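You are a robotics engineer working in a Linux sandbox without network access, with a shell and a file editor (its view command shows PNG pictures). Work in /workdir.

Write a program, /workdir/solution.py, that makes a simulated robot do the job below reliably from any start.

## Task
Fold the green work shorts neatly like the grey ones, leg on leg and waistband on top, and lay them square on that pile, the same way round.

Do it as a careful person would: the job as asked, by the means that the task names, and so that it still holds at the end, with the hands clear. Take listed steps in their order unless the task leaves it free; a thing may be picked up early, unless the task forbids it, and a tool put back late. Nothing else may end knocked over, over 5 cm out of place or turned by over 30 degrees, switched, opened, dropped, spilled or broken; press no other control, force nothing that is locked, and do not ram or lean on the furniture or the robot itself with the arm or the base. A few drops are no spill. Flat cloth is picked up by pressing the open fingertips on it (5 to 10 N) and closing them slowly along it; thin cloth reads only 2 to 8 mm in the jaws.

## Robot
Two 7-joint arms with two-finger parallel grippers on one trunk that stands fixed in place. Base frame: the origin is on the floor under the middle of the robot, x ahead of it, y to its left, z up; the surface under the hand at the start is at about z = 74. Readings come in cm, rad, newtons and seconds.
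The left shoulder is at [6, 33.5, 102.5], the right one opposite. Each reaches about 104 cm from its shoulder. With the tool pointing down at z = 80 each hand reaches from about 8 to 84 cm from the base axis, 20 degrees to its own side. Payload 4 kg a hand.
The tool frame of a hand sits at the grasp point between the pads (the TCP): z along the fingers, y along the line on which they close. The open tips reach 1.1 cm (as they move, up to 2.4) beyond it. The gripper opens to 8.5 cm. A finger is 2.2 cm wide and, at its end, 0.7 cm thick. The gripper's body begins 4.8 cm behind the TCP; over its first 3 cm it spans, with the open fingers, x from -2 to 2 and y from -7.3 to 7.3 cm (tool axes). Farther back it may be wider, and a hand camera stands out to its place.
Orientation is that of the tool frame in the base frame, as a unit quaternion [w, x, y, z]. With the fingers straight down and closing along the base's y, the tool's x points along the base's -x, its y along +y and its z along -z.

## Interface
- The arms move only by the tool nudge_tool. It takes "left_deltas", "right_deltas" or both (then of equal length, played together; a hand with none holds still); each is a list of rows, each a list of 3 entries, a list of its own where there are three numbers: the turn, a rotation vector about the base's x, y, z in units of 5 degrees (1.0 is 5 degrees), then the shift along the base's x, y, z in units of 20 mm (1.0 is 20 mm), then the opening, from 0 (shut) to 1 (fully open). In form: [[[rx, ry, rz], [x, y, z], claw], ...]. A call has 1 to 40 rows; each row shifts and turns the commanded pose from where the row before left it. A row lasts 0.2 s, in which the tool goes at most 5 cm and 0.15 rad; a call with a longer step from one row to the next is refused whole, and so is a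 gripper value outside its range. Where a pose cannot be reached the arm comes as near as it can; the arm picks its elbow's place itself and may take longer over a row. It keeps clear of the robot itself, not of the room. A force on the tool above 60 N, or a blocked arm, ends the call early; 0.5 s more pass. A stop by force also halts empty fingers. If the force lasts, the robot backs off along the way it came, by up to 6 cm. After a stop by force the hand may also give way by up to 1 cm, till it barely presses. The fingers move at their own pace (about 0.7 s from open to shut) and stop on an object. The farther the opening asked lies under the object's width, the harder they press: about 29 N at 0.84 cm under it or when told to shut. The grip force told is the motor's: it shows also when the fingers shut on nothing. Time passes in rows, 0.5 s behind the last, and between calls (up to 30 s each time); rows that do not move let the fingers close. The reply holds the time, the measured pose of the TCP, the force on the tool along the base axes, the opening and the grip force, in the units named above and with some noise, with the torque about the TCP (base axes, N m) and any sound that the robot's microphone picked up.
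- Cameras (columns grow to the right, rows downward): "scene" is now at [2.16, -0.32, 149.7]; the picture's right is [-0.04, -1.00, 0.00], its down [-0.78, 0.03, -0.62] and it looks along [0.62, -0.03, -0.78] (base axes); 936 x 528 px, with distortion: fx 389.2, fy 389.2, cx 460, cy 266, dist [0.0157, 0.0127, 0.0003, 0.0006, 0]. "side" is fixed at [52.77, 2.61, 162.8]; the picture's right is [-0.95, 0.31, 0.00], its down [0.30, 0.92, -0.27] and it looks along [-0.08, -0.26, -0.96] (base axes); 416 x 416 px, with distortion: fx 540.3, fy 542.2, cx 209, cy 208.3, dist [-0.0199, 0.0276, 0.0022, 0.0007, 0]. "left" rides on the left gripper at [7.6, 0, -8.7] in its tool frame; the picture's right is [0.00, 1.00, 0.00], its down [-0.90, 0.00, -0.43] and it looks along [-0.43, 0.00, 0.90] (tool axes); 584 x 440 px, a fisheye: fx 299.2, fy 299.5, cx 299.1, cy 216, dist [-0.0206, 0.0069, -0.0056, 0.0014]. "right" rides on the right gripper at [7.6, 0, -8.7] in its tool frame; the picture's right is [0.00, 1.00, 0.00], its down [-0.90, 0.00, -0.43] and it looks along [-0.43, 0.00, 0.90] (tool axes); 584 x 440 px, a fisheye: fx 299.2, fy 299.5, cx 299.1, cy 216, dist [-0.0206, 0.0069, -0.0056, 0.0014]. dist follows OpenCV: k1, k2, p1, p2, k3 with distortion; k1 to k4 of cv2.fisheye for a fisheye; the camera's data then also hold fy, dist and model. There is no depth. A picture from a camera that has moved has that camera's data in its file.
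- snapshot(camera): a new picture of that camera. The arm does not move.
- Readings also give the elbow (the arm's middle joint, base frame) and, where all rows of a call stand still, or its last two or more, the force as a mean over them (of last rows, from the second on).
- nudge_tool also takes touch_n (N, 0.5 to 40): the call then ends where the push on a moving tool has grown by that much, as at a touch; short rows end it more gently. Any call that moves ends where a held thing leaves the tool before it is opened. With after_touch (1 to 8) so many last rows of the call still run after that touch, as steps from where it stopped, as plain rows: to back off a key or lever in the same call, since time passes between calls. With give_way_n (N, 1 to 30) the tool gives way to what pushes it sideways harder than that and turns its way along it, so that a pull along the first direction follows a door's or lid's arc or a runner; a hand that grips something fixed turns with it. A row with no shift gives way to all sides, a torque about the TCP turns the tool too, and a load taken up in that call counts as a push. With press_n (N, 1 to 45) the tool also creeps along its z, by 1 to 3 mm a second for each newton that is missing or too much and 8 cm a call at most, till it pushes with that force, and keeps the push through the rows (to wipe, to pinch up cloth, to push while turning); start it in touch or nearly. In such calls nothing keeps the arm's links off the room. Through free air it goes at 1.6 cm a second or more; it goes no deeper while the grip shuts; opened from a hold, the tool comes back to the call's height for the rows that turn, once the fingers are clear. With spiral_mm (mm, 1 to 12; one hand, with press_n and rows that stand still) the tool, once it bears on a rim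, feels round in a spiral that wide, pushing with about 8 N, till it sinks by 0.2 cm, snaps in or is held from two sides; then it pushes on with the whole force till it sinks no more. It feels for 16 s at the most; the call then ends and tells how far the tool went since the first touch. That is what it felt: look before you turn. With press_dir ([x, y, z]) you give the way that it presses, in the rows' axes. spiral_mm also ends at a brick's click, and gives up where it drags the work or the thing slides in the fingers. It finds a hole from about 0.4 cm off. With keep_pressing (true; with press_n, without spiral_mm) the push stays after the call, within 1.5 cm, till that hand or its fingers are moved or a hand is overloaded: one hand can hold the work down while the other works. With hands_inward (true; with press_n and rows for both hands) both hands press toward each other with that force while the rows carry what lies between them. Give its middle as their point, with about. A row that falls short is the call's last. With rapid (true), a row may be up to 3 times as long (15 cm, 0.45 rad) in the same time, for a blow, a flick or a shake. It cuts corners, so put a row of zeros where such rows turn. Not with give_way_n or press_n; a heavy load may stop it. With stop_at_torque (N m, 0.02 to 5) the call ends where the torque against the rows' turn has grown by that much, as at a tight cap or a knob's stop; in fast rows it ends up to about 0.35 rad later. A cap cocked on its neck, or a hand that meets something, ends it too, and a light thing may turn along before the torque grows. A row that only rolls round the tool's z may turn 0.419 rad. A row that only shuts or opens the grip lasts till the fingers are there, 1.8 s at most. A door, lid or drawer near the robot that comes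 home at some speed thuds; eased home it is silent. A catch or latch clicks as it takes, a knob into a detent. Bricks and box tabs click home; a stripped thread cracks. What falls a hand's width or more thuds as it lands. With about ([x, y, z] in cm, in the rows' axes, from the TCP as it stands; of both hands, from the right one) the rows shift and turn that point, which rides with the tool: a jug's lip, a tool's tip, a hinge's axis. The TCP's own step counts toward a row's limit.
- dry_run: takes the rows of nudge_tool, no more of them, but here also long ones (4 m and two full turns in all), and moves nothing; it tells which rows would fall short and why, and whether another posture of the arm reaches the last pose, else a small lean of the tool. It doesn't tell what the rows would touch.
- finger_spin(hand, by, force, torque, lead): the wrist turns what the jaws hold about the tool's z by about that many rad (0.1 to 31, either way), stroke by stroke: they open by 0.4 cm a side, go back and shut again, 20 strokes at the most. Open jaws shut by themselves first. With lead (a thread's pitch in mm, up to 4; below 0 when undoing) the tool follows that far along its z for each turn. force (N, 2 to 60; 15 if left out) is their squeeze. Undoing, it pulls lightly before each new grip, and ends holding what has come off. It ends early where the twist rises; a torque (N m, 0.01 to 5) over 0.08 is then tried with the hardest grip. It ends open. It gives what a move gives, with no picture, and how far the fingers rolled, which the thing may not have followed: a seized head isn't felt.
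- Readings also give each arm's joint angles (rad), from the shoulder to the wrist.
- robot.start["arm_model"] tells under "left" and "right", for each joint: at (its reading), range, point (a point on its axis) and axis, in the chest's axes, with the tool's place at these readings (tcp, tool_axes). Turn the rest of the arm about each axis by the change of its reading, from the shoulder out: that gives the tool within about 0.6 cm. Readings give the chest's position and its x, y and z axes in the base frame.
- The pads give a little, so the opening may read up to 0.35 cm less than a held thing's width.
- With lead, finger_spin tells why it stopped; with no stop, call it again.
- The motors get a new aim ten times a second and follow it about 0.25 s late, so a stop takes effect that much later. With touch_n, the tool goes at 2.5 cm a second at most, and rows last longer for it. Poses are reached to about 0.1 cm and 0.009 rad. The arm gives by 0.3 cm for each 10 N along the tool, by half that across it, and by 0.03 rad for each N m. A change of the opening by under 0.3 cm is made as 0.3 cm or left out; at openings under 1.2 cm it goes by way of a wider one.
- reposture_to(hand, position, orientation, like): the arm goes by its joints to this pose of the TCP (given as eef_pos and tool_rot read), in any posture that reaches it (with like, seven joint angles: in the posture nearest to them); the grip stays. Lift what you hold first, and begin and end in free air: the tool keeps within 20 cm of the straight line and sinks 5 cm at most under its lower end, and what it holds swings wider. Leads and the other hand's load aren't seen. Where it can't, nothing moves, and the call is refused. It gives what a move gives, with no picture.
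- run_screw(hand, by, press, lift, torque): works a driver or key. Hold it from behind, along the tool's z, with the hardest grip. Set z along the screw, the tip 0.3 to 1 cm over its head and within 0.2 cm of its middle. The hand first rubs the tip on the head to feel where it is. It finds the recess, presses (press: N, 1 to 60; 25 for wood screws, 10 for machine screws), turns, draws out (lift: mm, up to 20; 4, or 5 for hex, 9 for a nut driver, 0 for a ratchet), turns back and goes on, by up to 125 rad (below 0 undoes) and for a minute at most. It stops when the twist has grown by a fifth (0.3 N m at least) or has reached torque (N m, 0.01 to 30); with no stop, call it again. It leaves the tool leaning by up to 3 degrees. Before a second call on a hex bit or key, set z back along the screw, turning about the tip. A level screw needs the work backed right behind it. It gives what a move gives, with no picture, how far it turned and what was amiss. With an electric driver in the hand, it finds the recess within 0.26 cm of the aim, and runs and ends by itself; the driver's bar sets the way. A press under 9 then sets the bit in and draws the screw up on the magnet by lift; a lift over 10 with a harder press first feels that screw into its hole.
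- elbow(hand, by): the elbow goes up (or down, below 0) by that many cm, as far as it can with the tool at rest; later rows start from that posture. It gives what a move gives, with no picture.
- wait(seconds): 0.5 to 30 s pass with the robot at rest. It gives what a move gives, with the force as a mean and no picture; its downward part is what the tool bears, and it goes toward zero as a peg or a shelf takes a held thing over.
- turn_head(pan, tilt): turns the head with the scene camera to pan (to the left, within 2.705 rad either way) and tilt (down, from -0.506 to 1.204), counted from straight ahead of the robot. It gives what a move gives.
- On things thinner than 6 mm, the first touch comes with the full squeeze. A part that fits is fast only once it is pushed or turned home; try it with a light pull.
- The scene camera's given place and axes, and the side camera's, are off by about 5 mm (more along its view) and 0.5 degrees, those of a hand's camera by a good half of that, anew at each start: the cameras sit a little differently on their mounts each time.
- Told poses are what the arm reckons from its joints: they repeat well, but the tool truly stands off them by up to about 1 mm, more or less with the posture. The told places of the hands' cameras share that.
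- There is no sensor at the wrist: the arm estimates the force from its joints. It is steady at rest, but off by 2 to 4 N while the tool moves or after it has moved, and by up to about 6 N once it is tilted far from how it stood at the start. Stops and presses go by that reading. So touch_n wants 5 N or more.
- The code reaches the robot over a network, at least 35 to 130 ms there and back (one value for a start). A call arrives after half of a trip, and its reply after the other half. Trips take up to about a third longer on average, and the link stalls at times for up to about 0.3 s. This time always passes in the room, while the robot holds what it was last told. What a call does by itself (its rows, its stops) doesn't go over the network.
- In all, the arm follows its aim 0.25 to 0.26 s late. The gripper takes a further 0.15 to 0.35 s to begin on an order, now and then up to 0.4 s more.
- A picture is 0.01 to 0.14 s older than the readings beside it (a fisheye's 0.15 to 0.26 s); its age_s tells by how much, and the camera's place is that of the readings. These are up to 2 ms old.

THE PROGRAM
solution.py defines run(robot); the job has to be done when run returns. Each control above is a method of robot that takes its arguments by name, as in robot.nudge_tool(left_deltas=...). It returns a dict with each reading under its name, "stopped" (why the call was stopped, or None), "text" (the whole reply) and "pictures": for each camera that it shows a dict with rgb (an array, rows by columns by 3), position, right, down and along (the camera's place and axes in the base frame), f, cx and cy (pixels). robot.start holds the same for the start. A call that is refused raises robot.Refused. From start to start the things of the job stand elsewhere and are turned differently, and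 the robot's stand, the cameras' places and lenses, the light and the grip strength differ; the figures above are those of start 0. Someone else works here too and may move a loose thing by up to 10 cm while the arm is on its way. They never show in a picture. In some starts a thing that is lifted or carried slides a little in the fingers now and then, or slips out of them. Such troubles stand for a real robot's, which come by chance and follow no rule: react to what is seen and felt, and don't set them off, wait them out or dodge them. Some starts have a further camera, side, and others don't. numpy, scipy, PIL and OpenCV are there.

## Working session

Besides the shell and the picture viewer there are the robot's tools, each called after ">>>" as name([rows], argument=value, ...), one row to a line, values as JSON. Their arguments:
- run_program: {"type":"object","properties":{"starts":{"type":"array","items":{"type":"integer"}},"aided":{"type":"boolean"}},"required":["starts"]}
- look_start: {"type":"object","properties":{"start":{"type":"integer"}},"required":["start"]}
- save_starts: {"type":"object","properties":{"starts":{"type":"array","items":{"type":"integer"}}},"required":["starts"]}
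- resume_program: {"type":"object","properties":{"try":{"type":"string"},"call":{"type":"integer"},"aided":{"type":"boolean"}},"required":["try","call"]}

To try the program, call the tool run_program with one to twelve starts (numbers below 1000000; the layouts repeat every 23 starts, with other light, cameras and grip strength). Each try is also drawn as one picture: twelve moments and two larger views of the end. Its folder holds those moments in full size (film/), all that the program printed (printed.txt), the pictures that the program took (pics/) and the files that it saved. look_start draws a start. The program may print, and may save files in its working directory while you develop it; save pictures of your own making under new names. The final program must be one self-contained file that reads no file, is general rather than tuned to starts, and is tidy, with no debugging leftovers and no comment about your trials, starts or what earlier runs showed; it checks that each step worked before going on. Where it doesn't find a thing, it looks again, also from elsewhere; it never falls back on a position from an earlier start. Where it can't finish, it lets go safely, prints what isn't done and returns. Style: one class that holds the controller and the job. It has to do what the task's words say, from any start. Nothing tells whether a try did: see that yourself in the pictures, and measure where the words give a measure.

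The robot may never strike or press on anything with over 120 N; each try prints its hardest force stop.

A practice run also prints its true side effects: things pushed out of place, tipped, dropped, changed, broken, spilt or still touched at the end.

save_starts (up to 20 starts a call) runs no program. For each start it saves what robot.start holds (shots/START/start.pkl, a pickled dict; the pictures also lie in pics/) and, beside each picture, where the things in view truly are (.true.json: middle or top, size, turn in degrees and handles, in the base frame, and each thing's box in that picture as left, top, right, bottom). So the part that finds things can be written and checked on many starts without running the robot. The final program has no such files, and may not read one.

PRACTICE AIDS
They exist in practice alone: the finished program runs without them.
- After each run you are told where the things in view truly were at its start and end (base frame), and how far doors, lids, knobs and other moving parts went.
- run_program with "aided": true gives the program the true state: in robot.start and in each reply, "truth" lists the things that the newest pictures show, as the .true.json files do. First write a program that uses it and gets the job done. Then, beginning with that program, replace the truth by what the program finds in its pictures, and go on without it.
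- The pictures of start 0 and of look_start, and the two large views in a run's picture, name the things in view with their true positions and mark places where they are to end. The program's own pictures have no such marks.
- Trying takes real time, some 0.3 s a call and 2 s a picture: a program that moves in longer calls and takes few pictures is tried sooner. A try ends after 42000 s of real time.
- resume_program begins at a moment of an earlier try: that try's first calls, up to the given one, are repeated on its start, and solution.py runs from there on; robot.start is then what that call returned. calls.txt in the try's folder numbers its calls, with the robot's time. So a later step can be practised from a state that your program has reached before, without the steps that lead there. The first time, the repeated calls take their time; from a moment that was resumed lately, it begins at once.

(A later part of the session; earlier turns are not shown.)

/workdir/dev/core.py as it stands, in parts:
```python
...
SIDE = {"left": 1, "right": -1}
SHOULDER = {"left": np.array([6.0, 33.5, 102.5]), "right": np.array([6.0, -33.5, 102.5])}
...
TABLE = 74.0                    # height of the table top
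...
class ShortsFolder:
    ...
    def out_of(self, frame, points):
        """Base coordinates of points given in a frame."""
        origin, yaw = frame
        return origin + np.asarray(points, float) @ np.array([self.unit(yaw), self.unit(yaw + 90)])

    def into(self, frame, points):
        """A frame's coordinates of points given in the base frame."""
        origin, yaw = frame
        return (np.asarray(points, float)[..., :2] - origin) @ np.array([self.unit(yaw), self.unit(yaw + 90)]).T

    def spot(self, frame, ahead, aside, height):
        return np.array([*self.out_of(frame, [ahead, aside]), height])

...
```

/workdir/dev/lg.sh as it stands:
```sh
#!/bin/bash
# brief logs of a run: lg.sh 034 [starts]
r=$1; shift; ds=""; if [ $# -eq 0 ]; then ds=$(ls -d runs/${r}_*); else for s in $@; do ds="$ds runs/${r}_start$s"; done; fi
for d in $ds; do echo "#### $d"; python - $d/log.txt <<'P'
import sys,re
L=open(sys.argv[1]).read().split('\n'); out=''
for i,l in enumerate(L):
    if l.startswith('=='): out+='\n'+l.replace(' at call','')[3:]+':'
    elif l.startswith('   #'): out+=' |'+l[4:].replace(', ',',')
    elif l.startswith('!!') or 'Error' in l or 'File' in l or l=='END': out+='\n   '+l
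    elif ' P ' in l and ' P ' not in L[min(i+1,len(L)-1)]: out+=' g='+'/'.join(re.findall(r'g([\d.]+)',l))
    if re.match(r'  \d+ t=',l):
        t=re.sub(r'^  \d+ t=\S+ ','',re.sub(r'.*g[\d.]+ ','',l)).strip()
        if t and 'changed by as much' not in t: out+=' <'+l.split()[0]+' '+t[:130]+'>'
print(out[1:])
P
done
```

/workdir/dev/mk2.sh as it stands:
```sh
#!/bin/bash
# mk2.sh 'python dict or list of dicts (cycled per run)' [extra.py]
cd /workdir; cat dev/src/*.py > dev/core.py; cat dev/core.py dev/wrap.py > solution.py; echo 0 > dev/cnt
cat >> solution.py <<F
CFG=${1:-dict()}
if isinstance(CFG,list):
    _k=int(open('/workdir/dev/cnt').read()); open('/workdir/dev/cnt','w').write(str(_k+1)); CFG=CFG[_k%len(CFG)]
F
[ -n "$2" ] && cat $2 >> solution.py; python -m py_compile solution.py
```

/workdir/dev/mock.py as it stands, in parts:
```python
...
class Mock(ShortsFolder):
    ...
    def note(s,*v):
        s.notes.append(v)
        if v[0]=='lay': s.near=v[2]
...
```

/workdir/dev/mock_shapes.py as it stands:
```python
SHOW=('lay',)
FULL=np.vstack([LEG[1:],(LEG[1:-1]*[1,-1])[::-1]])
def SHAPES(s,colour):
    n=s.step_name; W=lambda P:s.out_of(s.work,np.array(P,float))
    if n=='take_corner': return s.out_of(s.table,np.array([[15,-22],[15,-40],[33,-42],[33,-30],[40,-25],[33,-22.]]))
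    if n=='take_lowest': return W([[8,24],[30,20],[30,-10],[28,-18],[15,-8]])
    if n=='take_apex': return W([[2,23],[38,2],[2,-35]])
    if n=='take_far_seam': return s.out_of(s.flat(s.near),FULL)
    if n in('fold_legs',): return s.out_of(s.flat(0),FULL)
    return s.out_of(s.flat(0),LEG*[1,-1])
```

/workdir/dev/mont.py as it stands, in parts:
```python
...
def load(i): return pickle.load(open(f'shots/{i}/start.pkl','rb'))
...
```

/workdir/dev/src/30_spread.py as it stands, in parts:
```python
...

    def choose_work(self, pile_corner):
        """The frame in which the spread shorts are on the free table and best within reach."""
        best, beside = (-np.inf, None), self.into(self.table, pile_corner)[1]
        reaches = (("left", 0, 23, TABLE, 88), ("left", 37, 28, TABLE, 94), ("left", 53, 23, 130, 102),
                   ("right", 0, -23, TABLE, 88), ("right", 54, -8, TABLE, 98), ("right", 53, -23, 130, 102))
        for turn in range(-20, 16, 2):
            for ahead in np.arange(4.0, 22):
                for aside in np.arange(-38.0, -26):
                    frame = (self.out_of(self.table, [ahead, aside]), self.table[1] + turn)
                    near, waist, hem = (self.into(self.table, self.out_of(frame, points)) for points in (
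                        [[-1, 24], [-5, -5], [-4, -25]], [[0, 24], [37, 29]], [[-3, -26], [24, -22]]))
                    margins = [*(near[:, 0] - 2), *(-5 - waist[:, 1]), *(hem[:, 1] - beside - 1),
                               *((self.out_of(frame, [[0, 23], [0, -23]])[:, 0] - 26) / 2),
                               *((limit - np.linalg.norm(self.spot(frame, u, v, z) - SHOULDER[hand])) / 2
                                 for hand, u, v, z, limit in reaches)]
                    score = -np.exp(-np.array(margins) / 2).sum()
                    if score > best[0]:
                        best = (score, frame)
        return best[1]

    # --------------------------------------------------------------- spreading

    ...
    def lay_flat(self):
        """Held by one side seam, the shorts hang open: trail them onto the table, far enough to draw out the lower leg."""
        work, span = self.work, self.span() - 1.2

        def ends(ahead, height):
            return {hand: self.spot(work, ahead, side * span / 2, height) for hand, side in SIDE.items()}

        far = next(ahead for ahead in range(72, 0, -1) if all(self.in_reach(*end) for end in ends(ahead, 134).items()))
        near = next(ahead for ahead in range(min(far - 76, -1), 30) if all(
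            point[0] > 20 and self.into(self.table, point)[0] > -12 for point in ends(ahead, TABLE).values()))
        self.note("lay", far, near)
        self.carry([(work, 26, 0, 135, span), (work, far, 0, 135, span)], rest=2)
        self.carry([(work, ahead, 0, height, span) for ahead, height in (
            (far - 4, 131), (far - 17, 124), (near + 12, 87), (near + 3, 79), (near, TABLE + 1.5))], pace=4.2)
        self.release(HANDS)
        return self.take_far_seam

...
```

```bash
cd /workdir && python - <<'E'
p='dev/src/30_spread.py'; s=open(p).read()
a=s.index("    def choose_work("); b=s.index("    # --------------------------------------------------------------- spreading")
s=s[:a]+'''    def runway(self, frame):
        """Between which distances ahead in a frame both hands can carry the seam to lay it down."""
        steps = np.arange(-25.0, 73)
        ends = {hand: self.out_of(frame, np.column_stack([steps, np.full_like(steps, 23 * side)])) for hand, side in SIDE.items()}
        far = steps[np.all([np.linalg.norm(end - SHOULDER[hand][:2], axis=1) < 96 for hand, end in ends.items()], axis=0)].max()
        free = np.all([(end[:, 0] > 20) & (self.into(self.table, end)[:, 0] > -12) for end in ends.values()], axis=0)
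        return far, max(steps[free].min(), min(far - 76, 0))

    def choose_work(self, pile_corner):
        """The frame in which the spread shorts are on the free table and best within reach."""
        pile_corner = self.into(self.table, pile_corner)

        def score(frame):
            far, near = self.runway(frame)
            seam, waist, hem = (self.into(self.table, self.out_of(frame, points)) for points in (
                [[-1, 24], [-4, -5], [-1, -24]], [[near, 24], [near + 36, 31], [35, 29]], [[0, -24], [12, -21], [24, -18], [52, -10]]))
            reaches = (("left", 0, 23, TABLE, 88), ("left", 35, 29, 80, 97),
                       ("right", 0, -23, TABLE, 88), ("right", near + 57, -9, TABLE, 94), ("right", 52, -9, 89, 101))
            margins = [*(seam[:, 0] - 2), *(-5 - waist[:, 1]), *(hem[:, 1] - pile_corner[1]), (far - near - 66) / 3,
                       *((self.out_of(frame, [[0, 23], [0, -23]])[:, 0] - 28) / 2),
                       *((limit - np.linalg.norm(self.spot(frame, ahead, aside, height) - SHOULDER[hand])) / 2
                         for hand, ahead, aside, height, limit in reaches)]
            return -np.exp(-np.array(margins) / 2).sum()

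        return max(((self.out_of(self.table, [ahead, aside]), self.table[1] + turn)
                    for turn in range(-24, 8, 2) for ahead in range(4, 24) for aside in range(-40, -26)), key=score)

'''+s[b:]
a=s.index("\n        def ends(ahead, height):"); b=s.index('        self.note("lay"')
s=s[:a]+"        far, near = self.runway(work)\n"+s[b:]
s=s.replace("self.note(\"lay\", far, near)","self.note(\"lay\", far, near, *self.into(self.table, work[0]), work[1] - self.table[1])")
open(p,'w').write(s)
E
bash dev/mk2.sh "dict(until=220)"; python dev/mock.py
```

```text
0 t=113 smooth_seam [51.0, -21.0, 12.0, -35.0, -8.0]
1 t=112 smooth_seam [53.0, -17.0, 14.0, -35.0, -6.0] take_corner.l.far=73 take_apex.r.far=73 take_far_seam.r.far=73 smooth_seam.r.steep=85
2 t=112 smooth_seam [49.0, -16.0, 20.0, -35.0, -4.0] take_far_seam.r.far=73
3 t=112 smooth_seam [53.0, -20.0, 12.0, -34.0, -10.0] take_corner.l.far=73
4 t=113 smooth_seam [62.0, -14.0, 14.0, -34.0, -10.0] stretch.l.steep=85 smooth_seam.l.steep=84
5 t=54 take_apex FAIL take_apex=the right hand cannot get at [85.0, 33.0, 75.0]
6 t=112 smooth_seam [45.0, -20.0, 11.0, -35.0, -6.0] take_far_seam.r.steep=86
7 t=113 smooth_seam [54.0, -21.0, 12.0, -35.0, -8.0] take_corner.l.far=73 take_far_seam.l.steep=86
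8 t=113 smooth_seam [40.0, -22.0, 18.0, -37.0, 6.0]
9 t=113 smooth_seam [56.0, -20.0, 12.0, -34.0, -10.0]
10 t=113 smooth_seam [52.0, -21.0, 12.0, -35.0, -8.0]
11 t=112 smooth_seam [60.0, -16.0, 16.0, -34.0, -10.0] take_far_seam.l.steep=86 take_far_seam.r.far=73 smooth_seam.r.steep=88
12 t=113 smooth_seam [55.0, -19.0, 11.0, -35.0, -8.0] take_corner.l.far=73 take_far_seam.l.steep=85
13 t=112 smooth_seam [59.0, -17.0, 13.0, -34.0, -10.0] take_far_seam.r.steep=85 smooth_seam.r.steep=84
14 t=112 smooth_seam [53.0, -16.0, 20.0, -35.0, -6.0] take_apex.r.far=73 take_far_seam.r.far=73 smooth_seam.r.steep=85
15 t=111 smooth_seam [52.0, -18.0, 13.0, -35.0, -8.0] take_far_seam.r.steep=85
16 t=112 smooth_seam [59.0, -13.0, 19.0, -33.0, -10.0] stretch.r.steep=87 take_apex.r.steep=86 take_far_seam.r.steep=89 smooth_seam.r.steep=87
17 t=112 smooth_seam [46.0, -21.0, 17.0, -35.0, -6.0] take_far_seam.r.steep=85 take_far_seam.r.far=73
18 t=91 draw_flat [38.0, -16.0, 4.0, -37.0, 0.0] survey.r.steep=85 take_corner.l.steep=92 take_lowest.l.steep=88 stretch.l.steep=94 take_apex.l.steep=93 lay_flat.l.steep=93 take_far_seam.l.steep=97 FAIL draw_flat=the right hand cannot reach [95.0, 29.0, 89.0]
19 t=113 smooth_seam [41.0, -21.0, 21.0, -37.0, 6.0]
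20 t=113 smooth_seam [49.0, -21.0, 14.0, -37.0, 2.0] take_apex.r.far=73 take_far_seam.r.far=73
21 t=113 smooth_seam [43.0, -18.0, 17.0, -36.0, 2.0] take_far_seam.r.far=73
22 t=113 smooth_seam [45.0, -21.0, 18.0, -35.0, -2.0] survey.r.steep=103 take_far_seam.r.far=73
```

>>> run_program(starts=[0,1,7,11,17,20], aided=true)

```text
start 0: the program ran to its end; ended at 164 s after 81 calls; force stops 0; side effects: ws shorts is still touched; picture: runs/036_start0/film.png
truly, at the start (base frame, cm): green shorts middle [58.8, -9.6, 77.3], its own corners (two of the hem, then the upper outer ends) [[53.9, -9.7, 74.1], [57.1, -21.0, 74.1], [68.1, -19.9, 74.4], [67.2, -4.8, 74.3]], the middle of its top edge [62.6, -16.6, 74.1], 19% lying open; notched end middle [48.2, 39.4, 82.5], turned -84.0 degrees; folded grey shorts middle [64.0, -49.4, 76.4], turned -83.0 degrees; folded grey shorts middle [62.3, -51.0, 74.8], turned -85.0 degrees; plain end middle [47.7, 44.2, 82.5], turned -84.0 degrees; sample box middle [66.5, 41.8, 82.6], turned -84.0 degrees
truly, at the end (base frame, cm): green shorts middle [61.2, 5.3, 75.3], its own corners (two of the hem, then the upper outer ends) [[37.4, -22.5, 75.9], [87.7, 9.7, 79.8], [66.8, 10.0, 74.8], [37.2, 14.6, 74.5]], the middle of its top edge [55.0, 8.1, 74.2], 62% lying open; sample box middle [66.5, 41.8, 82.6], turned -84.0 degrees; notched end middle [48.2, 39.4, 82.5], turned -84.0 degrees; torn carton middle [100.4, 55.3, 81.5], turned -34.0 degrees; plain end middle [47.7, 44.2, 82.5], turned -84.0 degrees

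start 1: the program ran to its end; ended at 148 s after 73 calls; force stops 0; side effects: none; picture: runs/036_start1/film.png
truly, at the start (base frame, cm): green shorts middle [58.1, -19.5, 77.3], its own corners (two of the hem, then the upper outer ends) [[53.4, -18.3, 74.1], [53.3, -30.0, 74.1], [64.1, -32.0, 74.4], [67.5, -17.2, 74.3]], the middle of its top edge [59.8, -27.3, 74.1], 19% lying open; notched end middle [45.6, 30.6, 82.5], turned -91.0 degrees; sample box middle [64.1, 30.7, 82.6], turned -91.0 degrees; plain end middle [45.7, 35.4, 82.5], turned -91.0 degrees; folded grey shorts middle [50.2, -59.4, 76.4], turned -90.0 degrees; folded grey shorts middle [48.3, -60.9, 74.8], turned -92.0 degrees
truly, at the end (base frame, cm): green shorts middle [45.5, -11.8, 75.0], its own corners (two of the hem, then the upper outer ends) [[30.3, -32.6, 74.8], [25.3, -31.5, 75.1], [42.6, 11.2, 74.1], [46.3, 9.3, 74.2]], the middle of its top edge [54.2, 9.8, 76.4], 47% lying open; notched end middle [45.6, 30.6, 82.5], turned -91.0 degrees; plain end middle [45.7, 35.4, 82.5], turned -91.0 degrees; sample box middle [64.1, 30.7, 82.6], turned -91.0 degrees; folded grey shorts middle [50.2, -59.4, 76.4], turned -90.0 degrees; folded grey shorts middle [48.3, -60.9, 74.8], turned -92.0 degrees; plywood back middle [47.6, 53.5, 81.1], turned -91.0 degrees; three-socket carton middle [71.0, 56.9, 82.9], turned -129.0 degrees

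start 7: the program ran to its end; ended at 228 s after 106 calls; force stops 0; side effects: ws shorts on the floor; picture: runs/036_start7/film.png
truly, at the start (base frame, cm): green shorts middle [63.3, -1.3, 77.3], its own corners (two of the hem, then the upper outer ends) [[58.6, 0.1, 74.1], [58.0, -11.6, 74.1], [68.7, -14.1, 74.4], [72.8, 0.4, 74.3]], the middle of its top edge [64.6, -9.2, 74.1], 18% lying open; folded grey shorts middle [65.0, -45.4, 76.4], turned -79.0 degrees; notched end middle [43.9, 42.3, 82.5], turned -80.0 degrees; folded grey shorts middle [63.4, -47.1, 74.8], turned -82.0 degrees; plain end middle [43.1, 47.0, 82.5], turned -80.0 degrees; sample box middle [62.0, 45.8, 82.6], turned -80.0 degrees
truly, at the end (base frame, cm): green shorts middle [32.0, -6.7, 2.7], its own corners (two of the hem, then the upper outer ends) [[37.4, -11.3, 0.1], [19.2, -6.7, 6.7], [26.9, 12.8, 1.5], [31.5, -7.2, 0.2]], the middle of its top edge [32.7, 1.6, 0.2], 25% lying open; notched end middle [43.9, 42.3, 82.5], turned -80.0 degrees; plain end middle [43.1, 47.0, 82.5], turned -80.0 degrees; sample box middle [62.0, 45.8, 82.6], turned -80.0 degrees; folded grey shorts middle [65.1, -45.4, 76.4], turned -79.0 degrees; folded grey shorts middle [63.4, -47.1, 74.8], turned -82.0 degrees; plywood back middle [41.5, 65.1, 81.1], turned -80.0 degrees

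start 11: the program ran to its end; ended at 149 s after 72 calls; force stops 0; side effects: none; picture: runs/036_start11/film.png
truly, at the start (base frame, cm): green shorts middle [44.3, -2.2, 77.3], its own corners (two of the hem, then the upper outer ends) [[39.4, -1.7, 74.1], [41.4, -13.4, 74.1], [52.4, -13.4, 74.4], [53.1, 1.7, 74.3]], the middle of its top edge [47.3, -9.5, 74.1], 19% lying open; folded grey shorts middle [50.1, -50.3, 76.4], turned -83.0 degrees; folded grey shorts middle [48.4, -52.0, 74.8], turned -85.0 degrees; notched end middle [34.3, 38.5, 82.5], turned -84.0 degrees; sample box middle [52.6, 40.9, 82.6], turned -84.0 degrees; plain end middle [33.8, 43.3, 82.5], turned -84.0 degrees
truly, at the end (base frame, cm): green shorts middle [41.8, -6.0, 75.0], its own corners (two of the hem, then the upper outer ends) [[29.2, -28.0, 75.3], [26.4, -29.4, 75.4], [35.6, 15.7, 74.1], [39.1, 14.9, 75.2]], the middle of its top edge [45.4, 16.7, 77.1], 44% lying open; notched end middle [34.3, 38.5, 82.5], turned -84.0 degrees; plain end middle [33.8, 43.3, 82.5], turned -84.0 degrees; sample box middle [52.6, 40.9, 82.6], turned -84.0 degrees; folded grey shorts middle [50.1, -50.3, 76.4], turned -83.0 degrees; folded grey shorts middle [48.4, -52.0, 74.8], turned -85.0 degrees; plywood back middle [33.3, 61.4, 81.1], turned -84.0 degrees; three-socket carton middle [56.2, 67.7, 82.9], turned -122.0 degrees; four-switch carton middle [48.5, 72.8, 81.5], turned 60.0 degrees

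start 17: the program ran to its end; ended at 150 s after 72 calls; force stops 0; side effects: none; picture: runs/036_start17/film.png
truly, at the start (base frame, cm): green shorts middle [52.0, -0.2, 77.3], its own corners (two of the hem, then the upper outer ends) [[47.1, -0.4, 74.1], [50.5, -11.7, 74.1], [61.5, -10.3, 74.4], [60.3, 4.8, 74.3]], the middle of its top edge [55.9, -7.1, 74.1], 19% lying open; notched end middle [55.9, 42.5, 82.5], turned -99.0 degrees; plain end middle [56.6, 47.2, 82.5], turned -99.0 degrees; sample box middle [74.2, 39.9, 82.6], turned -99.0 degrees; folded grey shorts middle [47.3, -47.3, 76.4], turned -98.0 degrees
truly, at the end (base frame, cm): green shorts middle [50.7, -3.0, 74.7], its own corners (two of the hem, then the upper outer ends) [[31.3, -19.1, 74.7], [28.9, -22.0, 75.2], [50.3, 20.2, 75.5], [51.5, 19.4, 74.9]], the middle of its top edge [67.5, 16.4, 76.2], 49% lying open; notched end middle [55.9, 42.5, 82.5], turned -99.0 degrees; plain end middle [56.6, 47.2, 82.5], turned -99.0 degrees; sample box middle [74.2, 39.9, 82.6], turned -99.0 degrees; folded grey shorts middle [47.3, -47.3, 76.4], turned -98.0 degrees; folded grey shorts middle [45.2, -48.5, 74.8], turned -101.0 degrees; plywood back middle [61.1, 64.8, 81.1], turned -99.0 degrees

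start 20: the program ran to its end; ended at 3 s after 3 calls; force stops 0; side effects: none; picture: runs/036_start20/film.png
truly, at the start (base frame, cm): green shorts middle [62.0, -21.0, 77.3], its own corners (two of the hem, then the upper outer ends) [[57.9, -18.4, 74.1], [54.2, -29.6, 74.1], [63.8, -34.8, 74.4], [71.6, -21.8, 74.3]], the middle of its top edge [61.2, -29.0, 74.1], 19% lying open; notched end middle [52.5, 25.3, 82.5], turned -96.0 degrees; folded grey shorts middle [49.9, -64.9, 76.4], turned -94.0 degrees; folded grey shorts middle [47.9, -66.2, 74.8], turned -97.0 degrees; plain end middle [53.0, 30.0, 82.5], turned -96.0 degrees; sample box middle [71.0, 23.8, 82.6], turned -96.0 degrees
truly, at the end (base frame, cm): green shorts middle [62.0, -21.0, 77.3], its own corners (two of the hem, then the upper outer ends) [[57.9, -18.4, 74.1], [54.2, -29.6, 74.1], [63.8, -34.8, 74.4], [71.6, -21.8, 74.3]], the middle of its top edge [61.2, -29.0, 74.1], 19% lying open; notched end middle [52.5, 25.3, 82.5], turned -96.0 degrees; plain end middle [53.0, 30.0, 82.5], turned -96.0 degrees; folded grey shorts middle [49.9, -64.9, 76.4], turned -94.0 degrees; sample box middle [71.0, 23.8, 82.6], turned -96.0 degrees; folded grey shorts middle [47.9, -66.2, 74.8], turned -97.0 degrees; plywood back middle [56.3, 47.9, 81.1], turned -96.0 degrees
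```

```bash
cd /workdir; dev/lg.sh 036
```

```text
#### runs/036_start0
survey 0 t=0:
take_corner 3 t=7: | tips [68.4,-3.7] [67.4,-3.5] -154.8 g=0.75
take_lowest 14 t=27: | hang left 28 65.0 | tips [72.7,-25.2] [72.5,-26.0] 121.8 g=0.45
stretch 26 t=52: | span 51.8 sides 44.5 25.0 depth 48.5 area 1424.2
take_lowest 31 t=65: | hang right 32 72.0 | tips [85.7,9.8] [83.1,9.8] -147.1 g=0.33
stretch 45 t=92: | span 60.0 sides 41.0 20.5 depth 45.5 area 1459.2
take_apex 50 t=108: | tips [86.5,3.4] [84.5,3.4] -163.7 g=0.36
stretch 60 t=126: | span 44.2 sides 49.0 18.5 depth 52.5 area 1281.8
lay_flat 65 t=136: | lay 51.0 -21.0 12.0 -35.0 -8.0
take_far_seam 68 t=146: | far [17.1,19.5] [32.0,0.4] area 1081.6 <72 left hand out of reach, approached as far as the arm can: row 14 (row 14: the arm would meet the other arm; short by 1.2 cm and 0.> | tips [64.7,8.6] [62.9,8.8] -125.4 [78.9,-11.0] [77.9,-11.0] 164.2 g=0.27/0.27
draw_flat 78 t=160: <80 stopped in row 10 (right hand): the held thing left the tool; the commanded pose is now the measured one stopped in row 10 (right >
   !! FAIL the right hand has no cloth
   END
#### runs/036_start1
survey 0 t=0:
take_corner 3 t=7: | tips [68.4,-15.9] [68.2,-15.9] -170.4 g=0.32
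take_lowest 14 t=26: | hang left 28 65.0 | tips [58.1,-30.4] [58.7,-31.4] 116.9 g=0.41
stretch 26 t=49: | span 59.9 sides 46.5 20.5 depth 48.0 area 1449.5
take_apex 31 t=64: | tips [81.3,-13.8] [79.9,-11.0] -146.9 g=0.41
stretch 41 t=85: | span 44.4 sides 54.0 20.5 depth 54.0 area 1707.5
lay_flat 46 t=96: | lay 52.0 -16.0 14.0 -34.0 -8.0
take_far_seam 49 t=106: | far [10.5,29.6] [38.0,-7.7] area 1701.0 | tips [54.5,10.4] [54.3,10.4] -121.5 [76.5,-30.4] [76.1,-30.8] 150.2 g=0.41/0.36
draw_flat 59 t=121:
fold_legs 61 t=124: | near [3.6,28.2] [-8.4,-15.3] 45.1 -91.6
smooth_seam 67 t=133:
   END
#### runs/036_start11
survey 0 t=0:
take_corner 3 t=7: | tips [54.1,2.8] [53.7,2.6] -165.1 g=0.6
take_lowest 13 t=26: | hang left 32 70.5 | tips [51.3,-21.1] [50.9,-21.7] 50.8 g=0.4
stretch 25 t=53: | span 59.9 sides 45.5 21.0 depth 48.0 area 1491.0
take_apex 30 t=68: | tips [78.3,-4.1] [77.9,-3.3] 167.7 g=0.72
stretch 40 t=86: | span 46.3 sides 50.0 19.0 depth 52.5 area 1585.2
lay_flat 45 t=97: | lay 60.0 -16.0 16.0 -34.0 -10.0
take_far_seam 48 t=108: | far [11.7,30.8] [39.4,-7.6] area 1921.8 | tips [50.7,20.1] [50.5,20.3] -114.0 [76.3,-19.7] [75.5,-19.3] 153.6 g=0.76/0.32
draw_flat 58 t=123:
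fold_legs 60 t=127: | near [2.0,25.3] [-6.7,-18.2] 44.4 -87.4
smooth_seam 66 t=135:
   END
#### runs/036_start17
survey 0 t=0:
take_corner 3 t=7: | tips [61.8,6.1] [60.8,6.1] -155.8 g=0.44
take_lowest 13 t=25: | hang left 32 62.0 | tips [69.5,-32.6] [69.5,-30.8] 134.9 g=0.36
stretch 25 t=52: | span 59.7 sides 44.0 20.5 depth 45.0 area 1424.5
take_apex 30 t=66: | tips [86.1,-10.6] [84.9,-7.4] 165.5 g=0.48
stretch 40 t=85: | span 46.1 sides 50.0 19.0 depth 52.0 area 1666.0
lay_flat 45 t=96: | lay 50.0 -17.0 13.0 -35.0 -6.0
take_far_seam 48 t=106: | far [11.4,29.5] [39.6,-9.3] area 1762.3 | tips [61.3,19.2] [60.7,20.4] -122.6 [78.5,-25.6] [77.9,-23.6] 139.5 g=0.4/0.24
draw_flat 58 t=121:
fold_legs 60 t=125: | near [3.3,26.5] [-6.2,-17.6] 45.2 -88.2
smooth_seam 66 t=134:
   END
#### runs/036_start20
survey 0 t=0: <1 right hand out of reach, approached as far as the arm can: row 12 (row 12: joint 6, 7 at its end (1 is at the shoulder); short by >
   !! FAIL a move was refused: row 1 steps farther than a row can; nothing moved
   END
#### runs/036_start7
survey 0 t=0:
take_corner 3 t=7: | tips [74.3,1.6] [73.7,1.6] -179.8 g=0.53
take_lowest 14 t=26: | hang left 32 65.5 | tips [60.2,-18.5] [58.8,-18.5] 77.5 g=0.26
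stretch 26 t=53: | span 59.4 sides 34.5 27.5 depth 41.5 area 1525.0
take_waist 31 t=68: | tips [81.2,-8.3] [79.6,-7.9] 172.4 g=0.49
stretch 41 t=90: | span 59.7 sides 30.5 23.0 depth 40.5 area 1181.8
take_lowest 46 t=104: | hang left 32 57.5 | tips [81.8,-29.1] [79.2,-28.7] 105.2 g=0.36
stretch 60 t=134: | span 59.9 sides 45.5 41.0 depth 46.0 area 1616.0
take_waist 65 t=148: | tips [86.0,1.1] [84.0,2.3] -144.4 g=0.33
stretch 75 t=167: | span 60.0 sides 43.5 16.0 depth 43.5 area 1330.8
take_apex 80 t=181: | tips [82.0,-0.3] [80.2,1.9] -163.2 g=0.76
stretch 90 t=199: | span 44.3 sides 49.5 17.0 depth 51.5 area 1345.0
lay_flat 95 t=210: | lay 54.0 -21.0 12.0 -35.0 -8.0
take_far_seam 98 t=220:
   !! FAIL the shorts are not in sight
   END
```

```bash
cd /workdir; python dev/top.py 4 0.2 15 95 -45 35 $(for s in 1 11 17; do echo runs/036_start$s/p*scene_take_far* runs/036_start$s/p*scene_fold_legs* runs/036_start$s/p*scene_smooth*; done)
```

```text
(no output)
```

View /workdir/out/a.png

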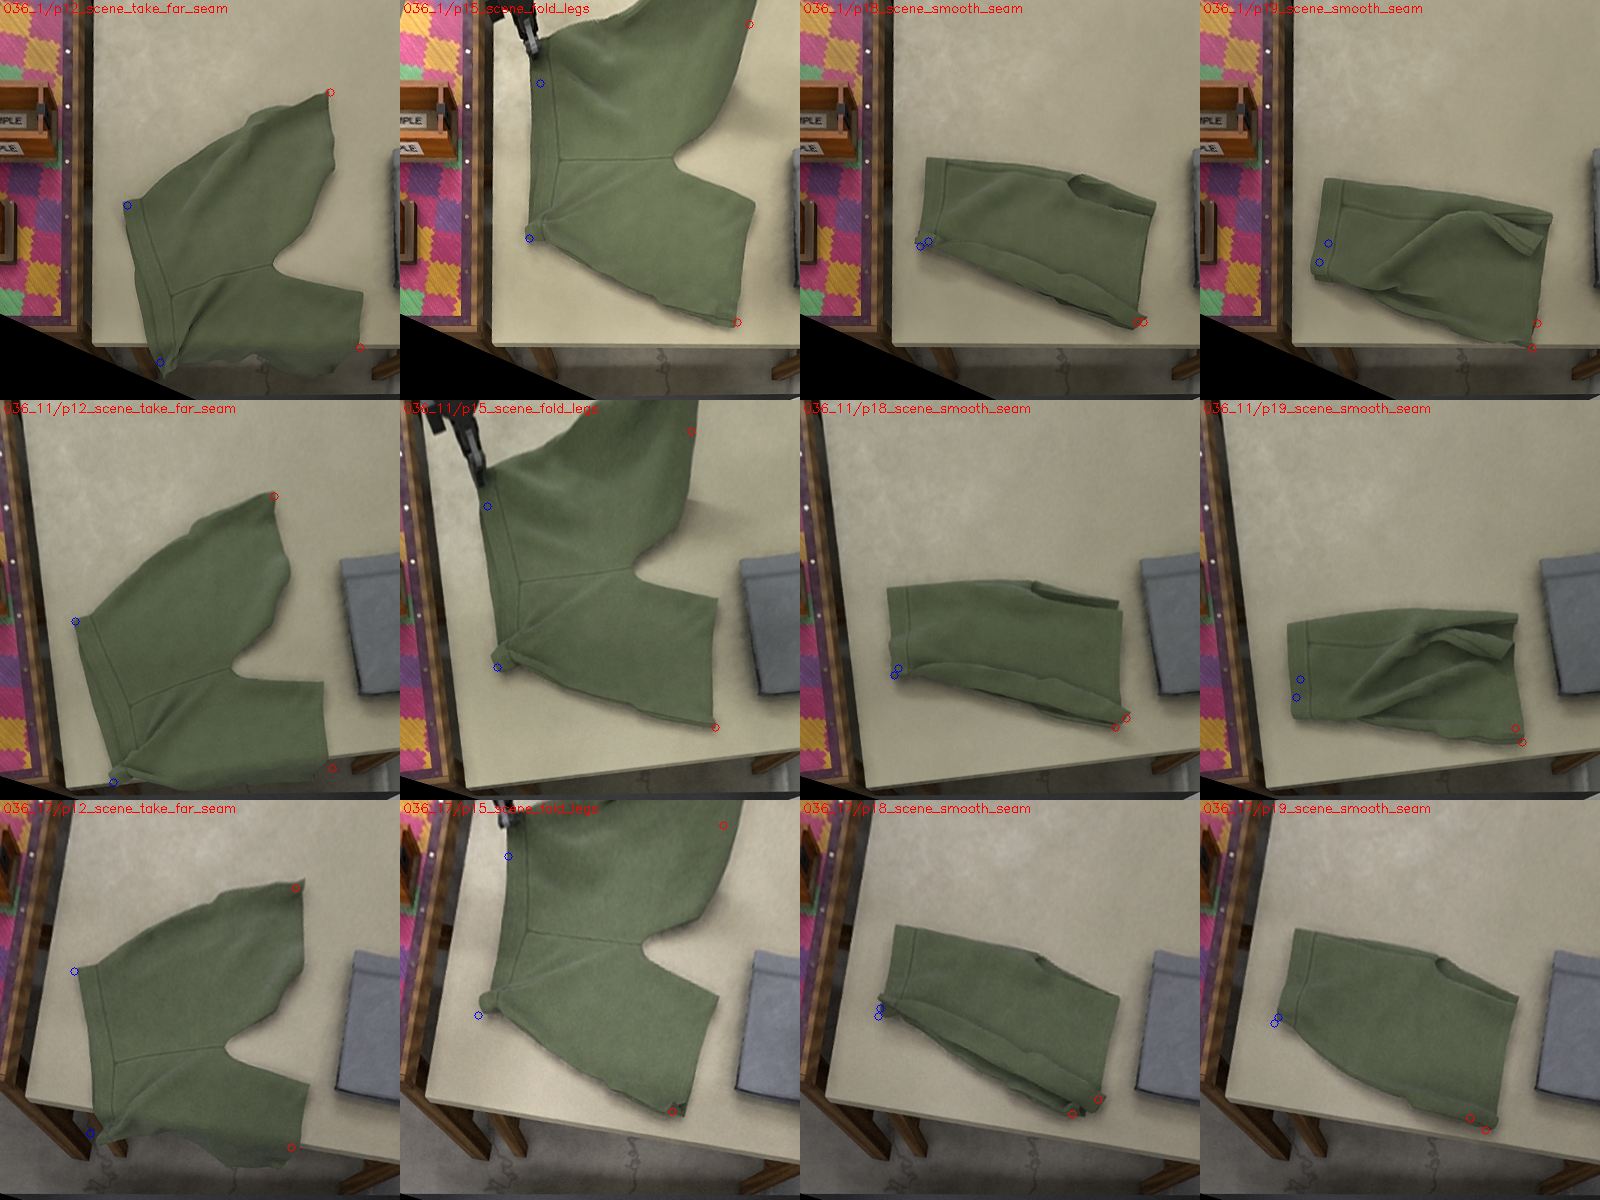

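```bash
cd /workdir; for s in 1 11 17; do grep -A14 "== fold_legs" runs/036_start$s/log.txt | cut -c1-170 | grep -E "snap p1[589]|^  (6[3-9]|7.) t"; grep snap runs/036_start$s/log.txt | tail -1; done; grep "^  1 " runs/036_start20/log.txt; python dev/top.py 4 0.2 15 85 -45 35 $(for s in 1 17; do echo r:runs/036_start$s/p16* r:runs/036_start$s/p17*; done) r:runs/036_start1/p11* r:runs/036_start11/p11* r:runs/036_start0/p1[56]*scene_stretch* r:runs/036_start7/p*scene_stretch* r:runs/036_start0/p08* r:runs/036_start7/p08* r:runs/036_start7/p11* r:runs/036_start0/p*take_far_seam*
```

```text
  62 snap p15 scene [[30.5, -32.4, 75.3], [90.1, -34.9, 90.8], [78.2, 6.9, 82.4], [47.3, 9.2, 76.1]] 91.8
  63 t=130/1632  l [49.2, 9.5, 81.2] F[1, 0, 0] g0.41 r [31.0, -31.5, 82.3] F[1, -1, 1] g0.32  
  66 t=131/1651  l [48.7, 9.5, 78.2] F[0, 1, 0] g0.41 r [30.6, -31.4, 78.2] F[-1, 1, 2] g0.32  
  67 t=133/1668  l [48.8, 9.5, 78.2] F[1, 1, -1] g5.03 r [30.6, -31.4, 78.2] F[-1, 0, 2] g4.96  
  68 t=137/1684  l [46.2, 27.1, 102.5] F[1, 0, -1] g5.03 r [33.8, -61.9, 102.4] F[0, -2, 1] g4.96  
  69 snap p18 scene [[30.4, -32.6, 74.5], [30.5, -33.8, 77.1], [45.8, 11.0, 77.1], [46.7, 9.4, 74.7]] 78.3
  70 t=141/1690  l [51.8, -3.1, 86.7] F[1, 1, 0] g8.52 r [44.7, -22.2, 86.8] F[0, -1, -1] g8.52  
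  71 t=144/1716  l [36.2, -0.5, 82.8] F[0, 0, -2] g8.52 r [27.9, -19.4, 82.8] F[0, 0, -1] g8.52  
  72 t=148/1727  l [46.3, 27.2, 102.4] F[1, 1, -1] g8.52 r [33.8, -62.0, 102.4] F[1, -1, 2] g8.52  
  73 snap p19 scene [[30.3, -32.6, 74.8], [25.3, -31.5, 75.1], [42.6, 11.2, 74.1], [46.3, 9.3, 74.2]] 79.1
  73 snap p19 scene [[30.3, -32.6, 74.8], [25.3, -31.5, 75.1], [42.6, 11.2, 74.1], [46.3, 9.3, 74.2]] 79.1
  61 snap p15 scene [[29.6, -28.0, 75.6], [88.8, -23.3, 90.5], [73.7, 17.5, 81.4], [41.5, 15.5, 76.5]] 91.8
  65 t=133/1712  l [42.1, 15.2, 78.2] F[0, 2, -2] g0.36 r [30.6, -28.0, 78.2] F[1, 0, -2] g0.32  
  66 t=135/1730  l [42.2, 15.3, 78.2] F[-2, 1, -2] g4.96 r [30.6, -28.0, 78.1] F[0, 0, -1] g4.96  
  67 t=139/1751  l [40.1, 34.9, 102.4] F[-2, 0, -1] g4.96 r [35.2, -55.1, 102.4] F[0, 0, -1] g4.96  
  68 snap p18 scene [[29.6, -28.1, 75.2], [31.2, -30.3, 76.4], [40.0, 16.2, 76.3], [41.4, 15.4, 75.1]] 77.9
  69 t=142/1756  l [47.3, 3.2, 86.8] F[-1, 1, 0] g8.52 r [43.2, -16.6, 86.8] F[0, -2, -1] g8.52  
  70 t=145/1781  l [31.2, 3.4, 82.8] F[-2, 0, 1] g8.52 r [26.1, -16.7, 82.7] F[0, 0, -3] g8.52  
  71 t=149/1789  l [40.1, 34.9, 102.4] F[-2, 0, -1] g8.52 r [35.3, -55.0, 102.4] F[-1, 0, -1] g8.52  
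  72 snap p19 scene [[29.2, -28.0, 75.3], [26.4, -29.4, 75.4], [35.6, 15.7, 74.1], [39.1, 14.9, 75.2]] 78.4
  72 snap p19 scene [[29.2, -28.0, 75.3], [26.4, -29.4, 75.4], [35.6, 15.7, 74.1], [39.1, 14.9, 75.2]] 78.4
  61 snap p15 scene [[32.7, -19.5, 75.6], [89.9, -29.8, 90.7], [83.7, 13.4, 80.7], [52.0, 19.4, 75.9]] 91.5
  65 t=132/1703  l [53.9, 17.8, 78.2] F[-1, 0, 0] g0.36 r [33.0, -21.8, 78.2] F[1, -1, -3] g0.24  
  66 t=134/1721  l [53.9, 17.9, 78.2] F[-1, 0, -1] g5.0 r [33.0, -21.8, 78.2] F[1, -1, -3] g5.04  
  67 t=138/1741  l [54.4, 37.1, 102.4] F[0, 1, 0] g5.0 r [31.5, -50.2, 102.3] F[3, 0, 0] g5.04  
  68 snap p18 scene [[32.1, -19.5, 75.5], [35.1, -24.6, 75.8], [53.2, 18.9, 78.3], [51.6, 19.4, 74.9]] 78.5
  69 t=142/1748  l [56.3, 5.0, 86.8] F[-1, 1, -2] g8.52 r [47.8, -13.5, 86.8] F[2, 1, -1] g8.52  
  70 t=146/1775  l [40.6, 8.7, 82.8] F[-1, 0, -2] g8.52 r [31.2, -9.7, 82.8] F[1, -1, -2] g8.52  
  71 t=150/1780  l [54.3, 37.0, 102.4] F[-1, 0, -1] g8.52 r [31.6, -50.0, 102.2] F[2, -2, -2] g8.52  
  72 snap p19 scene [[31.3, -19.1, 74.7], [28.9, -22.0, 75.2], [50.3, 20.2, 75.5], [51.5, 19.4, 74.9]] 77.4
  72 snap p19 scene [[31.3, -19.1, 74.7], [28.9, -22.0, 75.2], [50.3, 20.2, 75.5], [51.5, 19.4, 74.9]] 77.4
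  1 t=3/5  l [45.0, 23.2, 103.2] F[1, 0, 1] g8.51 r [41.5, -42.4, 99.6] F[-2, -1, 0] g8.51  right hand out of reach, approached as far as the arm can: row 12 (row 12: joint 6, 7 at its end (1 is at the shoulder); short by 0.4 cm and 0.122 rad)  Jr[0.5,1.2,2.2,1.8,-1.0,2.0,-3.1]
```

View /workdir/out/a.png

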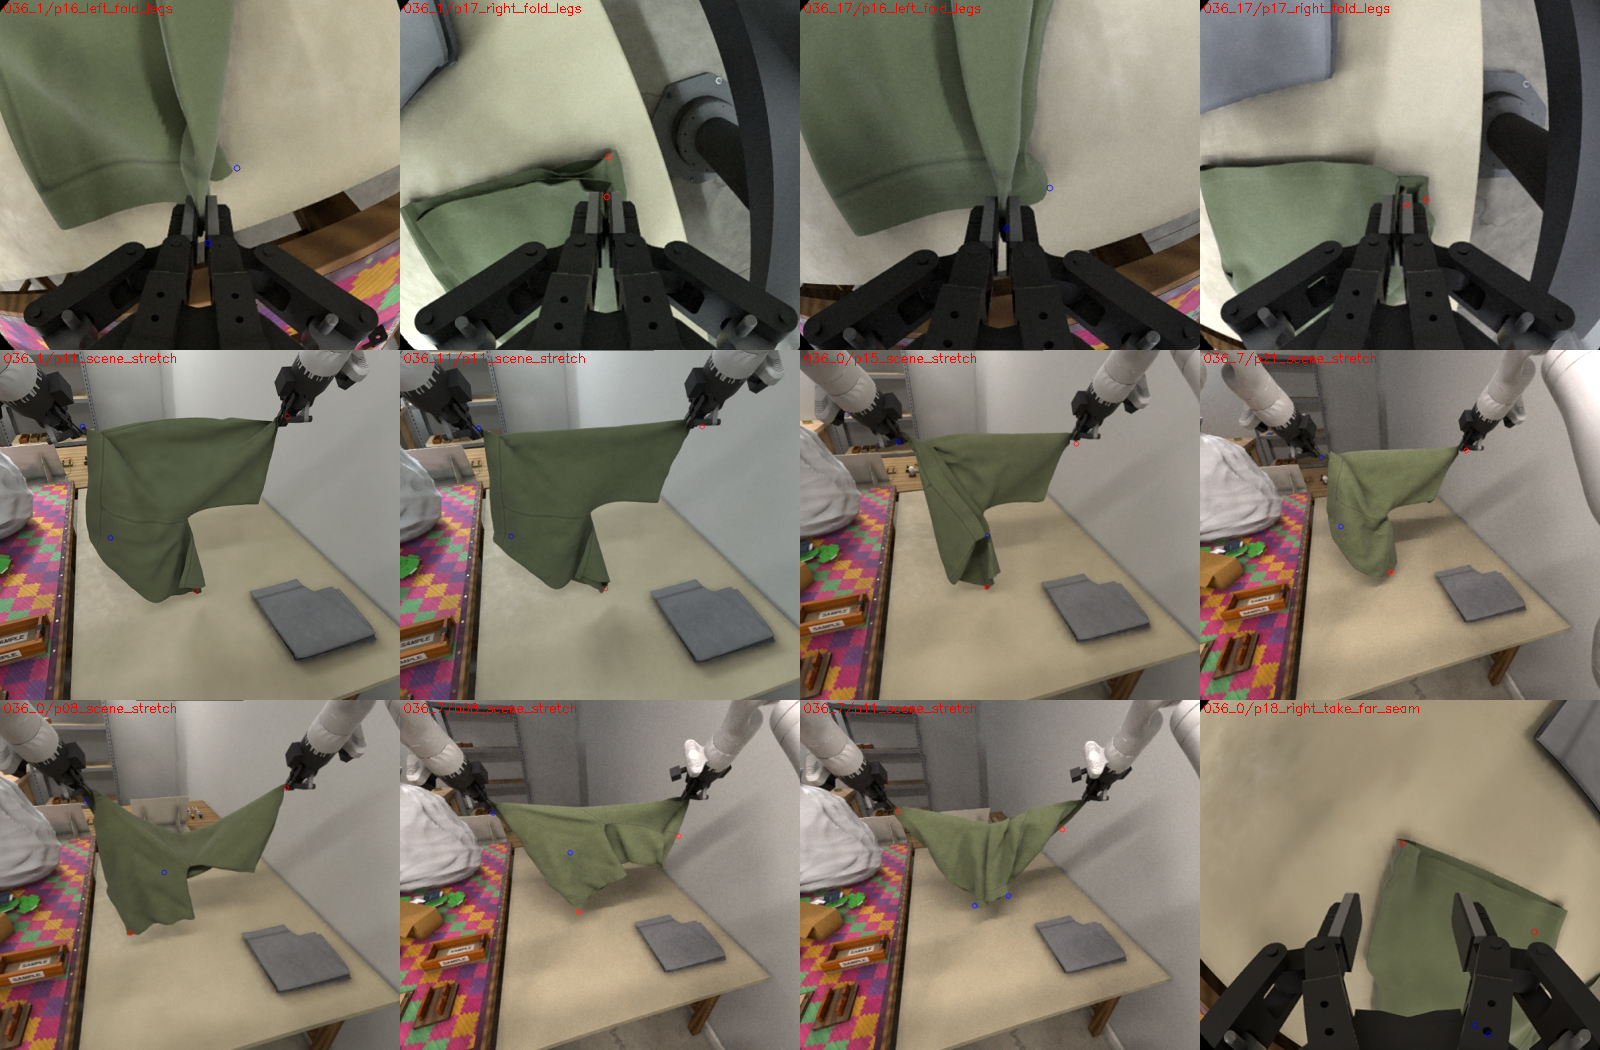

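```bash
cd /workdir; python - <<'E'
import pickle,glob,numpy as np
for n in range(23):
    s=pickle.load(open(f'shots/{n}/start.pkl','rb'))
    print(n,np.round(s['left_joint angles'],1).tolist(),np.round(s['right_joint angles'],1).tolist(),np.round(s['right_eef_pos']).tolist(),np.round(s['left_eef_pos']).tolist())
for f in sorted(glob.glob('runs/036_start11/p*.pkl'))[::2]:
    r=pickle.load(open(f,'rb'))['reading']
    print(f[17:32],*[f"{np.round(r[h+'_joint angles'],1).tolist()} e{np.round(r[h+'_elbow']).astype(int).tolist()} p{np.round(r[h+'_eef_pos']).astype(int).tolist()}".replace(', ',',') for h in('left','right')])
E
```

```text
0 [0.0, 0.4, -0.7, 1.5, 0.2, 1.4, 2.5] [-0.7, 0.7, -1.5, 1.6, 0.7, 1.5, 2.3] [46.0, -29.0, 103.0] [44.0, 13.0, 106.0]
1 [0.3, 0.6, -0.4, 0.9, 0.2, 1.6, 2.5] [-1.0, 0.6, -1.6, 1.6, 0.6, 1.6, 2.5] [42.0, -34.0, 106.0] [54.0, 6.0, 107.0]
2 [0.6, 0.8, -0.1, 0.6, 0.1, 1.8, 2.5] [-0.4, 0.3, 0.4, 1.4, -0.1, 1.4, -2.4] [41.0, -59.0, 107.0] [54.0, -5.0, 107.0]
3 [-0.2, 0.2, -0.7, 1.5, 0.1, 1.5, 2.6] [-0.6, 0.5, -1.3, 1.4, 0.5, 1.6, 2.5] [47.0, -27.0, 108.0] [42.0, 20.0, 110.0]
4 [-0.4, 0.6, -1.2, 1.4, 0.5, 1.5, 2.4] [-0.2, 0.6, -0.9, 1.4, 0.4, 1.4, 2.5] [51.0, -19.0, 102.0] [49.0, 23.0, 105.0]
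5 [-0.2, 0.5, 0.6, 1.4, -0.2, 1.4, -2.4] [0.8, 0.4, -0.0, 1.4, 0.0, 1.3, 2.3] [38.0, 2.0, 103.0] [47.0, 59.0, 104.0]
6 [-0.2, 0.2, -0.7, 1.5, 0.1, 1.5, 2.7] [-0.3, 0.4, -0.9, 1.4, 0.3, 1.5, 2.6] [49.0, -23.0, 107.0] [41.0, 20.0, 110.0]
7 [0.1, 0.4, -0.6, 1.5, 0.2, 1.3, 2.5] [-0.4, 0.4, -0.8, 1.6, 0.3, 1.3, 2.6] [48.0, -25.0, 101.0] [44.0, 14.0, 104.0]
8 [0.8, 0.6, 0.0, 0.8, -0.0, 1.8, 2.4] [0.1, 0.1, 0.6, 1.5, -0.1, 1.5, -2.6] [39.0, -48.0, 111.0] [46.0, -6.0, 111.0]
9 [-0.2, 0.2, -0.7, 1.5, 0.1, 1.5, 2.6] [-0.3, 0.6, -1.0, 1.4, 0.5, 1.5, 2.5] [51.0, -20.0, 105.0] [42.0, 20.0, 109.0]
10 [0.1, 0.4, -0.6, 1.5, 0.2, 1.4, 2.4] [2.1, -0.6, 1.4, 1.6, 0.6, 1.6, 2.5] [43.0, -33.0, 108.0] [45.0, 11.0, 104.0]
11 [0.1, 0.3, -0.6, 1.3, 0.2, 1.6, 2.5] [-0.7, 0.7, -1.5, 1.6, 0.7, 1.5, 2.3] [47.0, -28.0, 102.0] [44.0, 13.0, 111.0]
12 [-0.4, 0.6, -1.1, 1.5, 0.5, 1.4, 2.4] [-0.1, 0.3, -0.7, 1.4, 0.2, 1.5, 2.5] [43.0, -15.0, 108.0] [50.0, 22.0, 103.0]
13 [-0.2, 0.5, -0.7, 1.4, 0.3, 1.4, 2.6] [-0.2, 0.3, -0.7, 1.5, 0.2, 1.4, 2.6] [42.0, -18.0, 107.0] [50.0, 20.0, 105.0]
14 [0.8, 0.4, -0.0, 1.5, 0.0, 1.3, 2.4] [0.4, 0.3, 1.0, 1.6, -0.2, 1.4, -2.5] [43.0, -46.0, 106.0] [38.0, 1.0, 102.0]
15 [-0.0, 0.3, -0.6, 1.5, 0.2, 1.4, 2.6] [-0.3, 0.4, -0.9, 1.4, 0.3, 1.4, 2.6] [49.0, -23.0, 106.0] [43.0, 17.0, 106.0]
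16 [-0.6, 0.6, -1.2, 1.6, 0.5, 1.3, 2.5] [0.1, 0.6, -0.6, 1.2, 0.3, 1.4, 2.5] [53.0, -12.0, 102.0] [48.0, 26.0, 101.0]
17 [-0.2, 0.4, -0.7, 1.4, 0.3, 1.5, 2.6] [-0.4, 0.3, -1.0, 1.5, 0.3, 1.5, 2.5] [42.0, -19.0, 110.0] [50.0, 22.0, 106.0]
18 [-0.1, 0.5, 0.6, 1.3, -0.3, 1.4, -2.4] [0.7, 0.3, -0.0, 1.4, 0.0, 1.5, 2.4] [37.0, -5.0, 110.0] [52.0, 55.0, 101.0]
19 [0.9, 0.4, 0.0, 1.3, -0.0, 1.4, 2.3] [-0.1, 0.4, 0.6, 1.5, -0.2, 1.4, -2.4] [45.0, -54.0, 104.0] [37.0, -5.0, 104.0]
20 [0.4, 0.6, -0.3, 0.9, 0.2, 1.6, 2.5] [0.6, 0.4, 1.1, 1.7, -0.4, 1.3, -2.5] [47.0, -42.0, 101.0] [54.0, 6.0, 108.0]
21 [0.8, 0.4, 0.1, 1.4, -0.0, 1.4, 2.4] [0.6, 0.4, 1.2, 1.6, -0.4, 1.4, -2.5] [46.0, -43.0, 105.0] [38.0, 1.0, 104.0]
22 [0.7, 0.8, 0.0, 0.6, -0.0, 1.8, 2.5] [-1.4, -0.4, -0.7, 2.0, -0.2, 1.4, -2.4] [26.0, -38.0, 106.0] [54.0, -4.0, 107.0]
p01_scene_surve [-0.2,0.2,0.1,1.9,-0.0,1.2,0.0] e[14,36,144] p[34,43,97] [-0.8,0.3,-0.6,1.9,0.1,1.2,-0.2] e[13,-42,143] p[34,-43,97]
p03_left_take_c [0.5,0.4,-0.3,1.5,0.1,1.2,-0.1] e[20,25,142] p[40,-1,101] [-1.0,0.3,-0.5,1.7,0.1,1.3,-0.1] e[11,-42,143] p[35,-55,102]
p05_scene_take_ [0.8,0.6,0.2,0.6,-0.2,0.5,-2.0] e[23,17,138] p[67,-24,146] [-1.0,0.3,-0.5,1.7,0.1,1.3,-0.1] e[11,-42,143] p[35,-55,102]
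p07_right_take_ [0.7,0.2,0.3,1.4,-0.1,1.4,-2.1] e[15,27,143] p[47,14,111] [-0.2,0.7,-0.8,1.6,0.6,1.1,0.2] e[32,-39,135] p[52,-20,91]
p09_scene_take_ [0.7,0.5,0.2,2.0,-0.2,0.7,-1.9] e[21,21,140] p[41,13,86] [-1.1,0.6,-1.0,2.1,0.7,0.8,1.2] e[15,-55,137] p[38,-46,85]
p11_scene_stret [0.5,0.3,0.3,0.7,-0.2,1.4,-1.8] e[17,27,143] p[61,12,137] [-0.1,0.1,-0.1,0.9,0.0,1.4,-1.6] e[12,-34,144] p[59,-34,137]
p13_left_take_f [0.0,0.5,-0.4,1.7,0.3,1.0,0.5] e[28,33,139] p[50,19,91] [0.2,1.2,0.0,0.2,-0.0,1.7,-1.2] e[45,-26,116] p[75,-18,91]
p15_scene_fold_ [0.1,1.2,-0.4,0.6,0.4,1.4,0.9] e[45,28,118] p[74,17,82] [0.2,1.1,0.1,0.6,-0.1,1.0,-1.3] e[43,-28,122] p[88,-22,91]
p17_right_fold_ [0.1,0.6,-0.5,2.0,0.5,0.7,0.9] e[31,31,136] p[42,15,81] [0.3,0.3,0.1,2.4,-0.1,0.4,-1.9] e[19,-30,142] p[31,-28,82]
p19_scene_smoot [-0.1,0.2,-0.0,1.7,0.0,1.4,0.0] e[15,34,144] p[40,35,102] [-0.0,0.3,0.8,1.7,-0.2,1.3,0.2] e[17,-34,143] p[35,-55,102]
```

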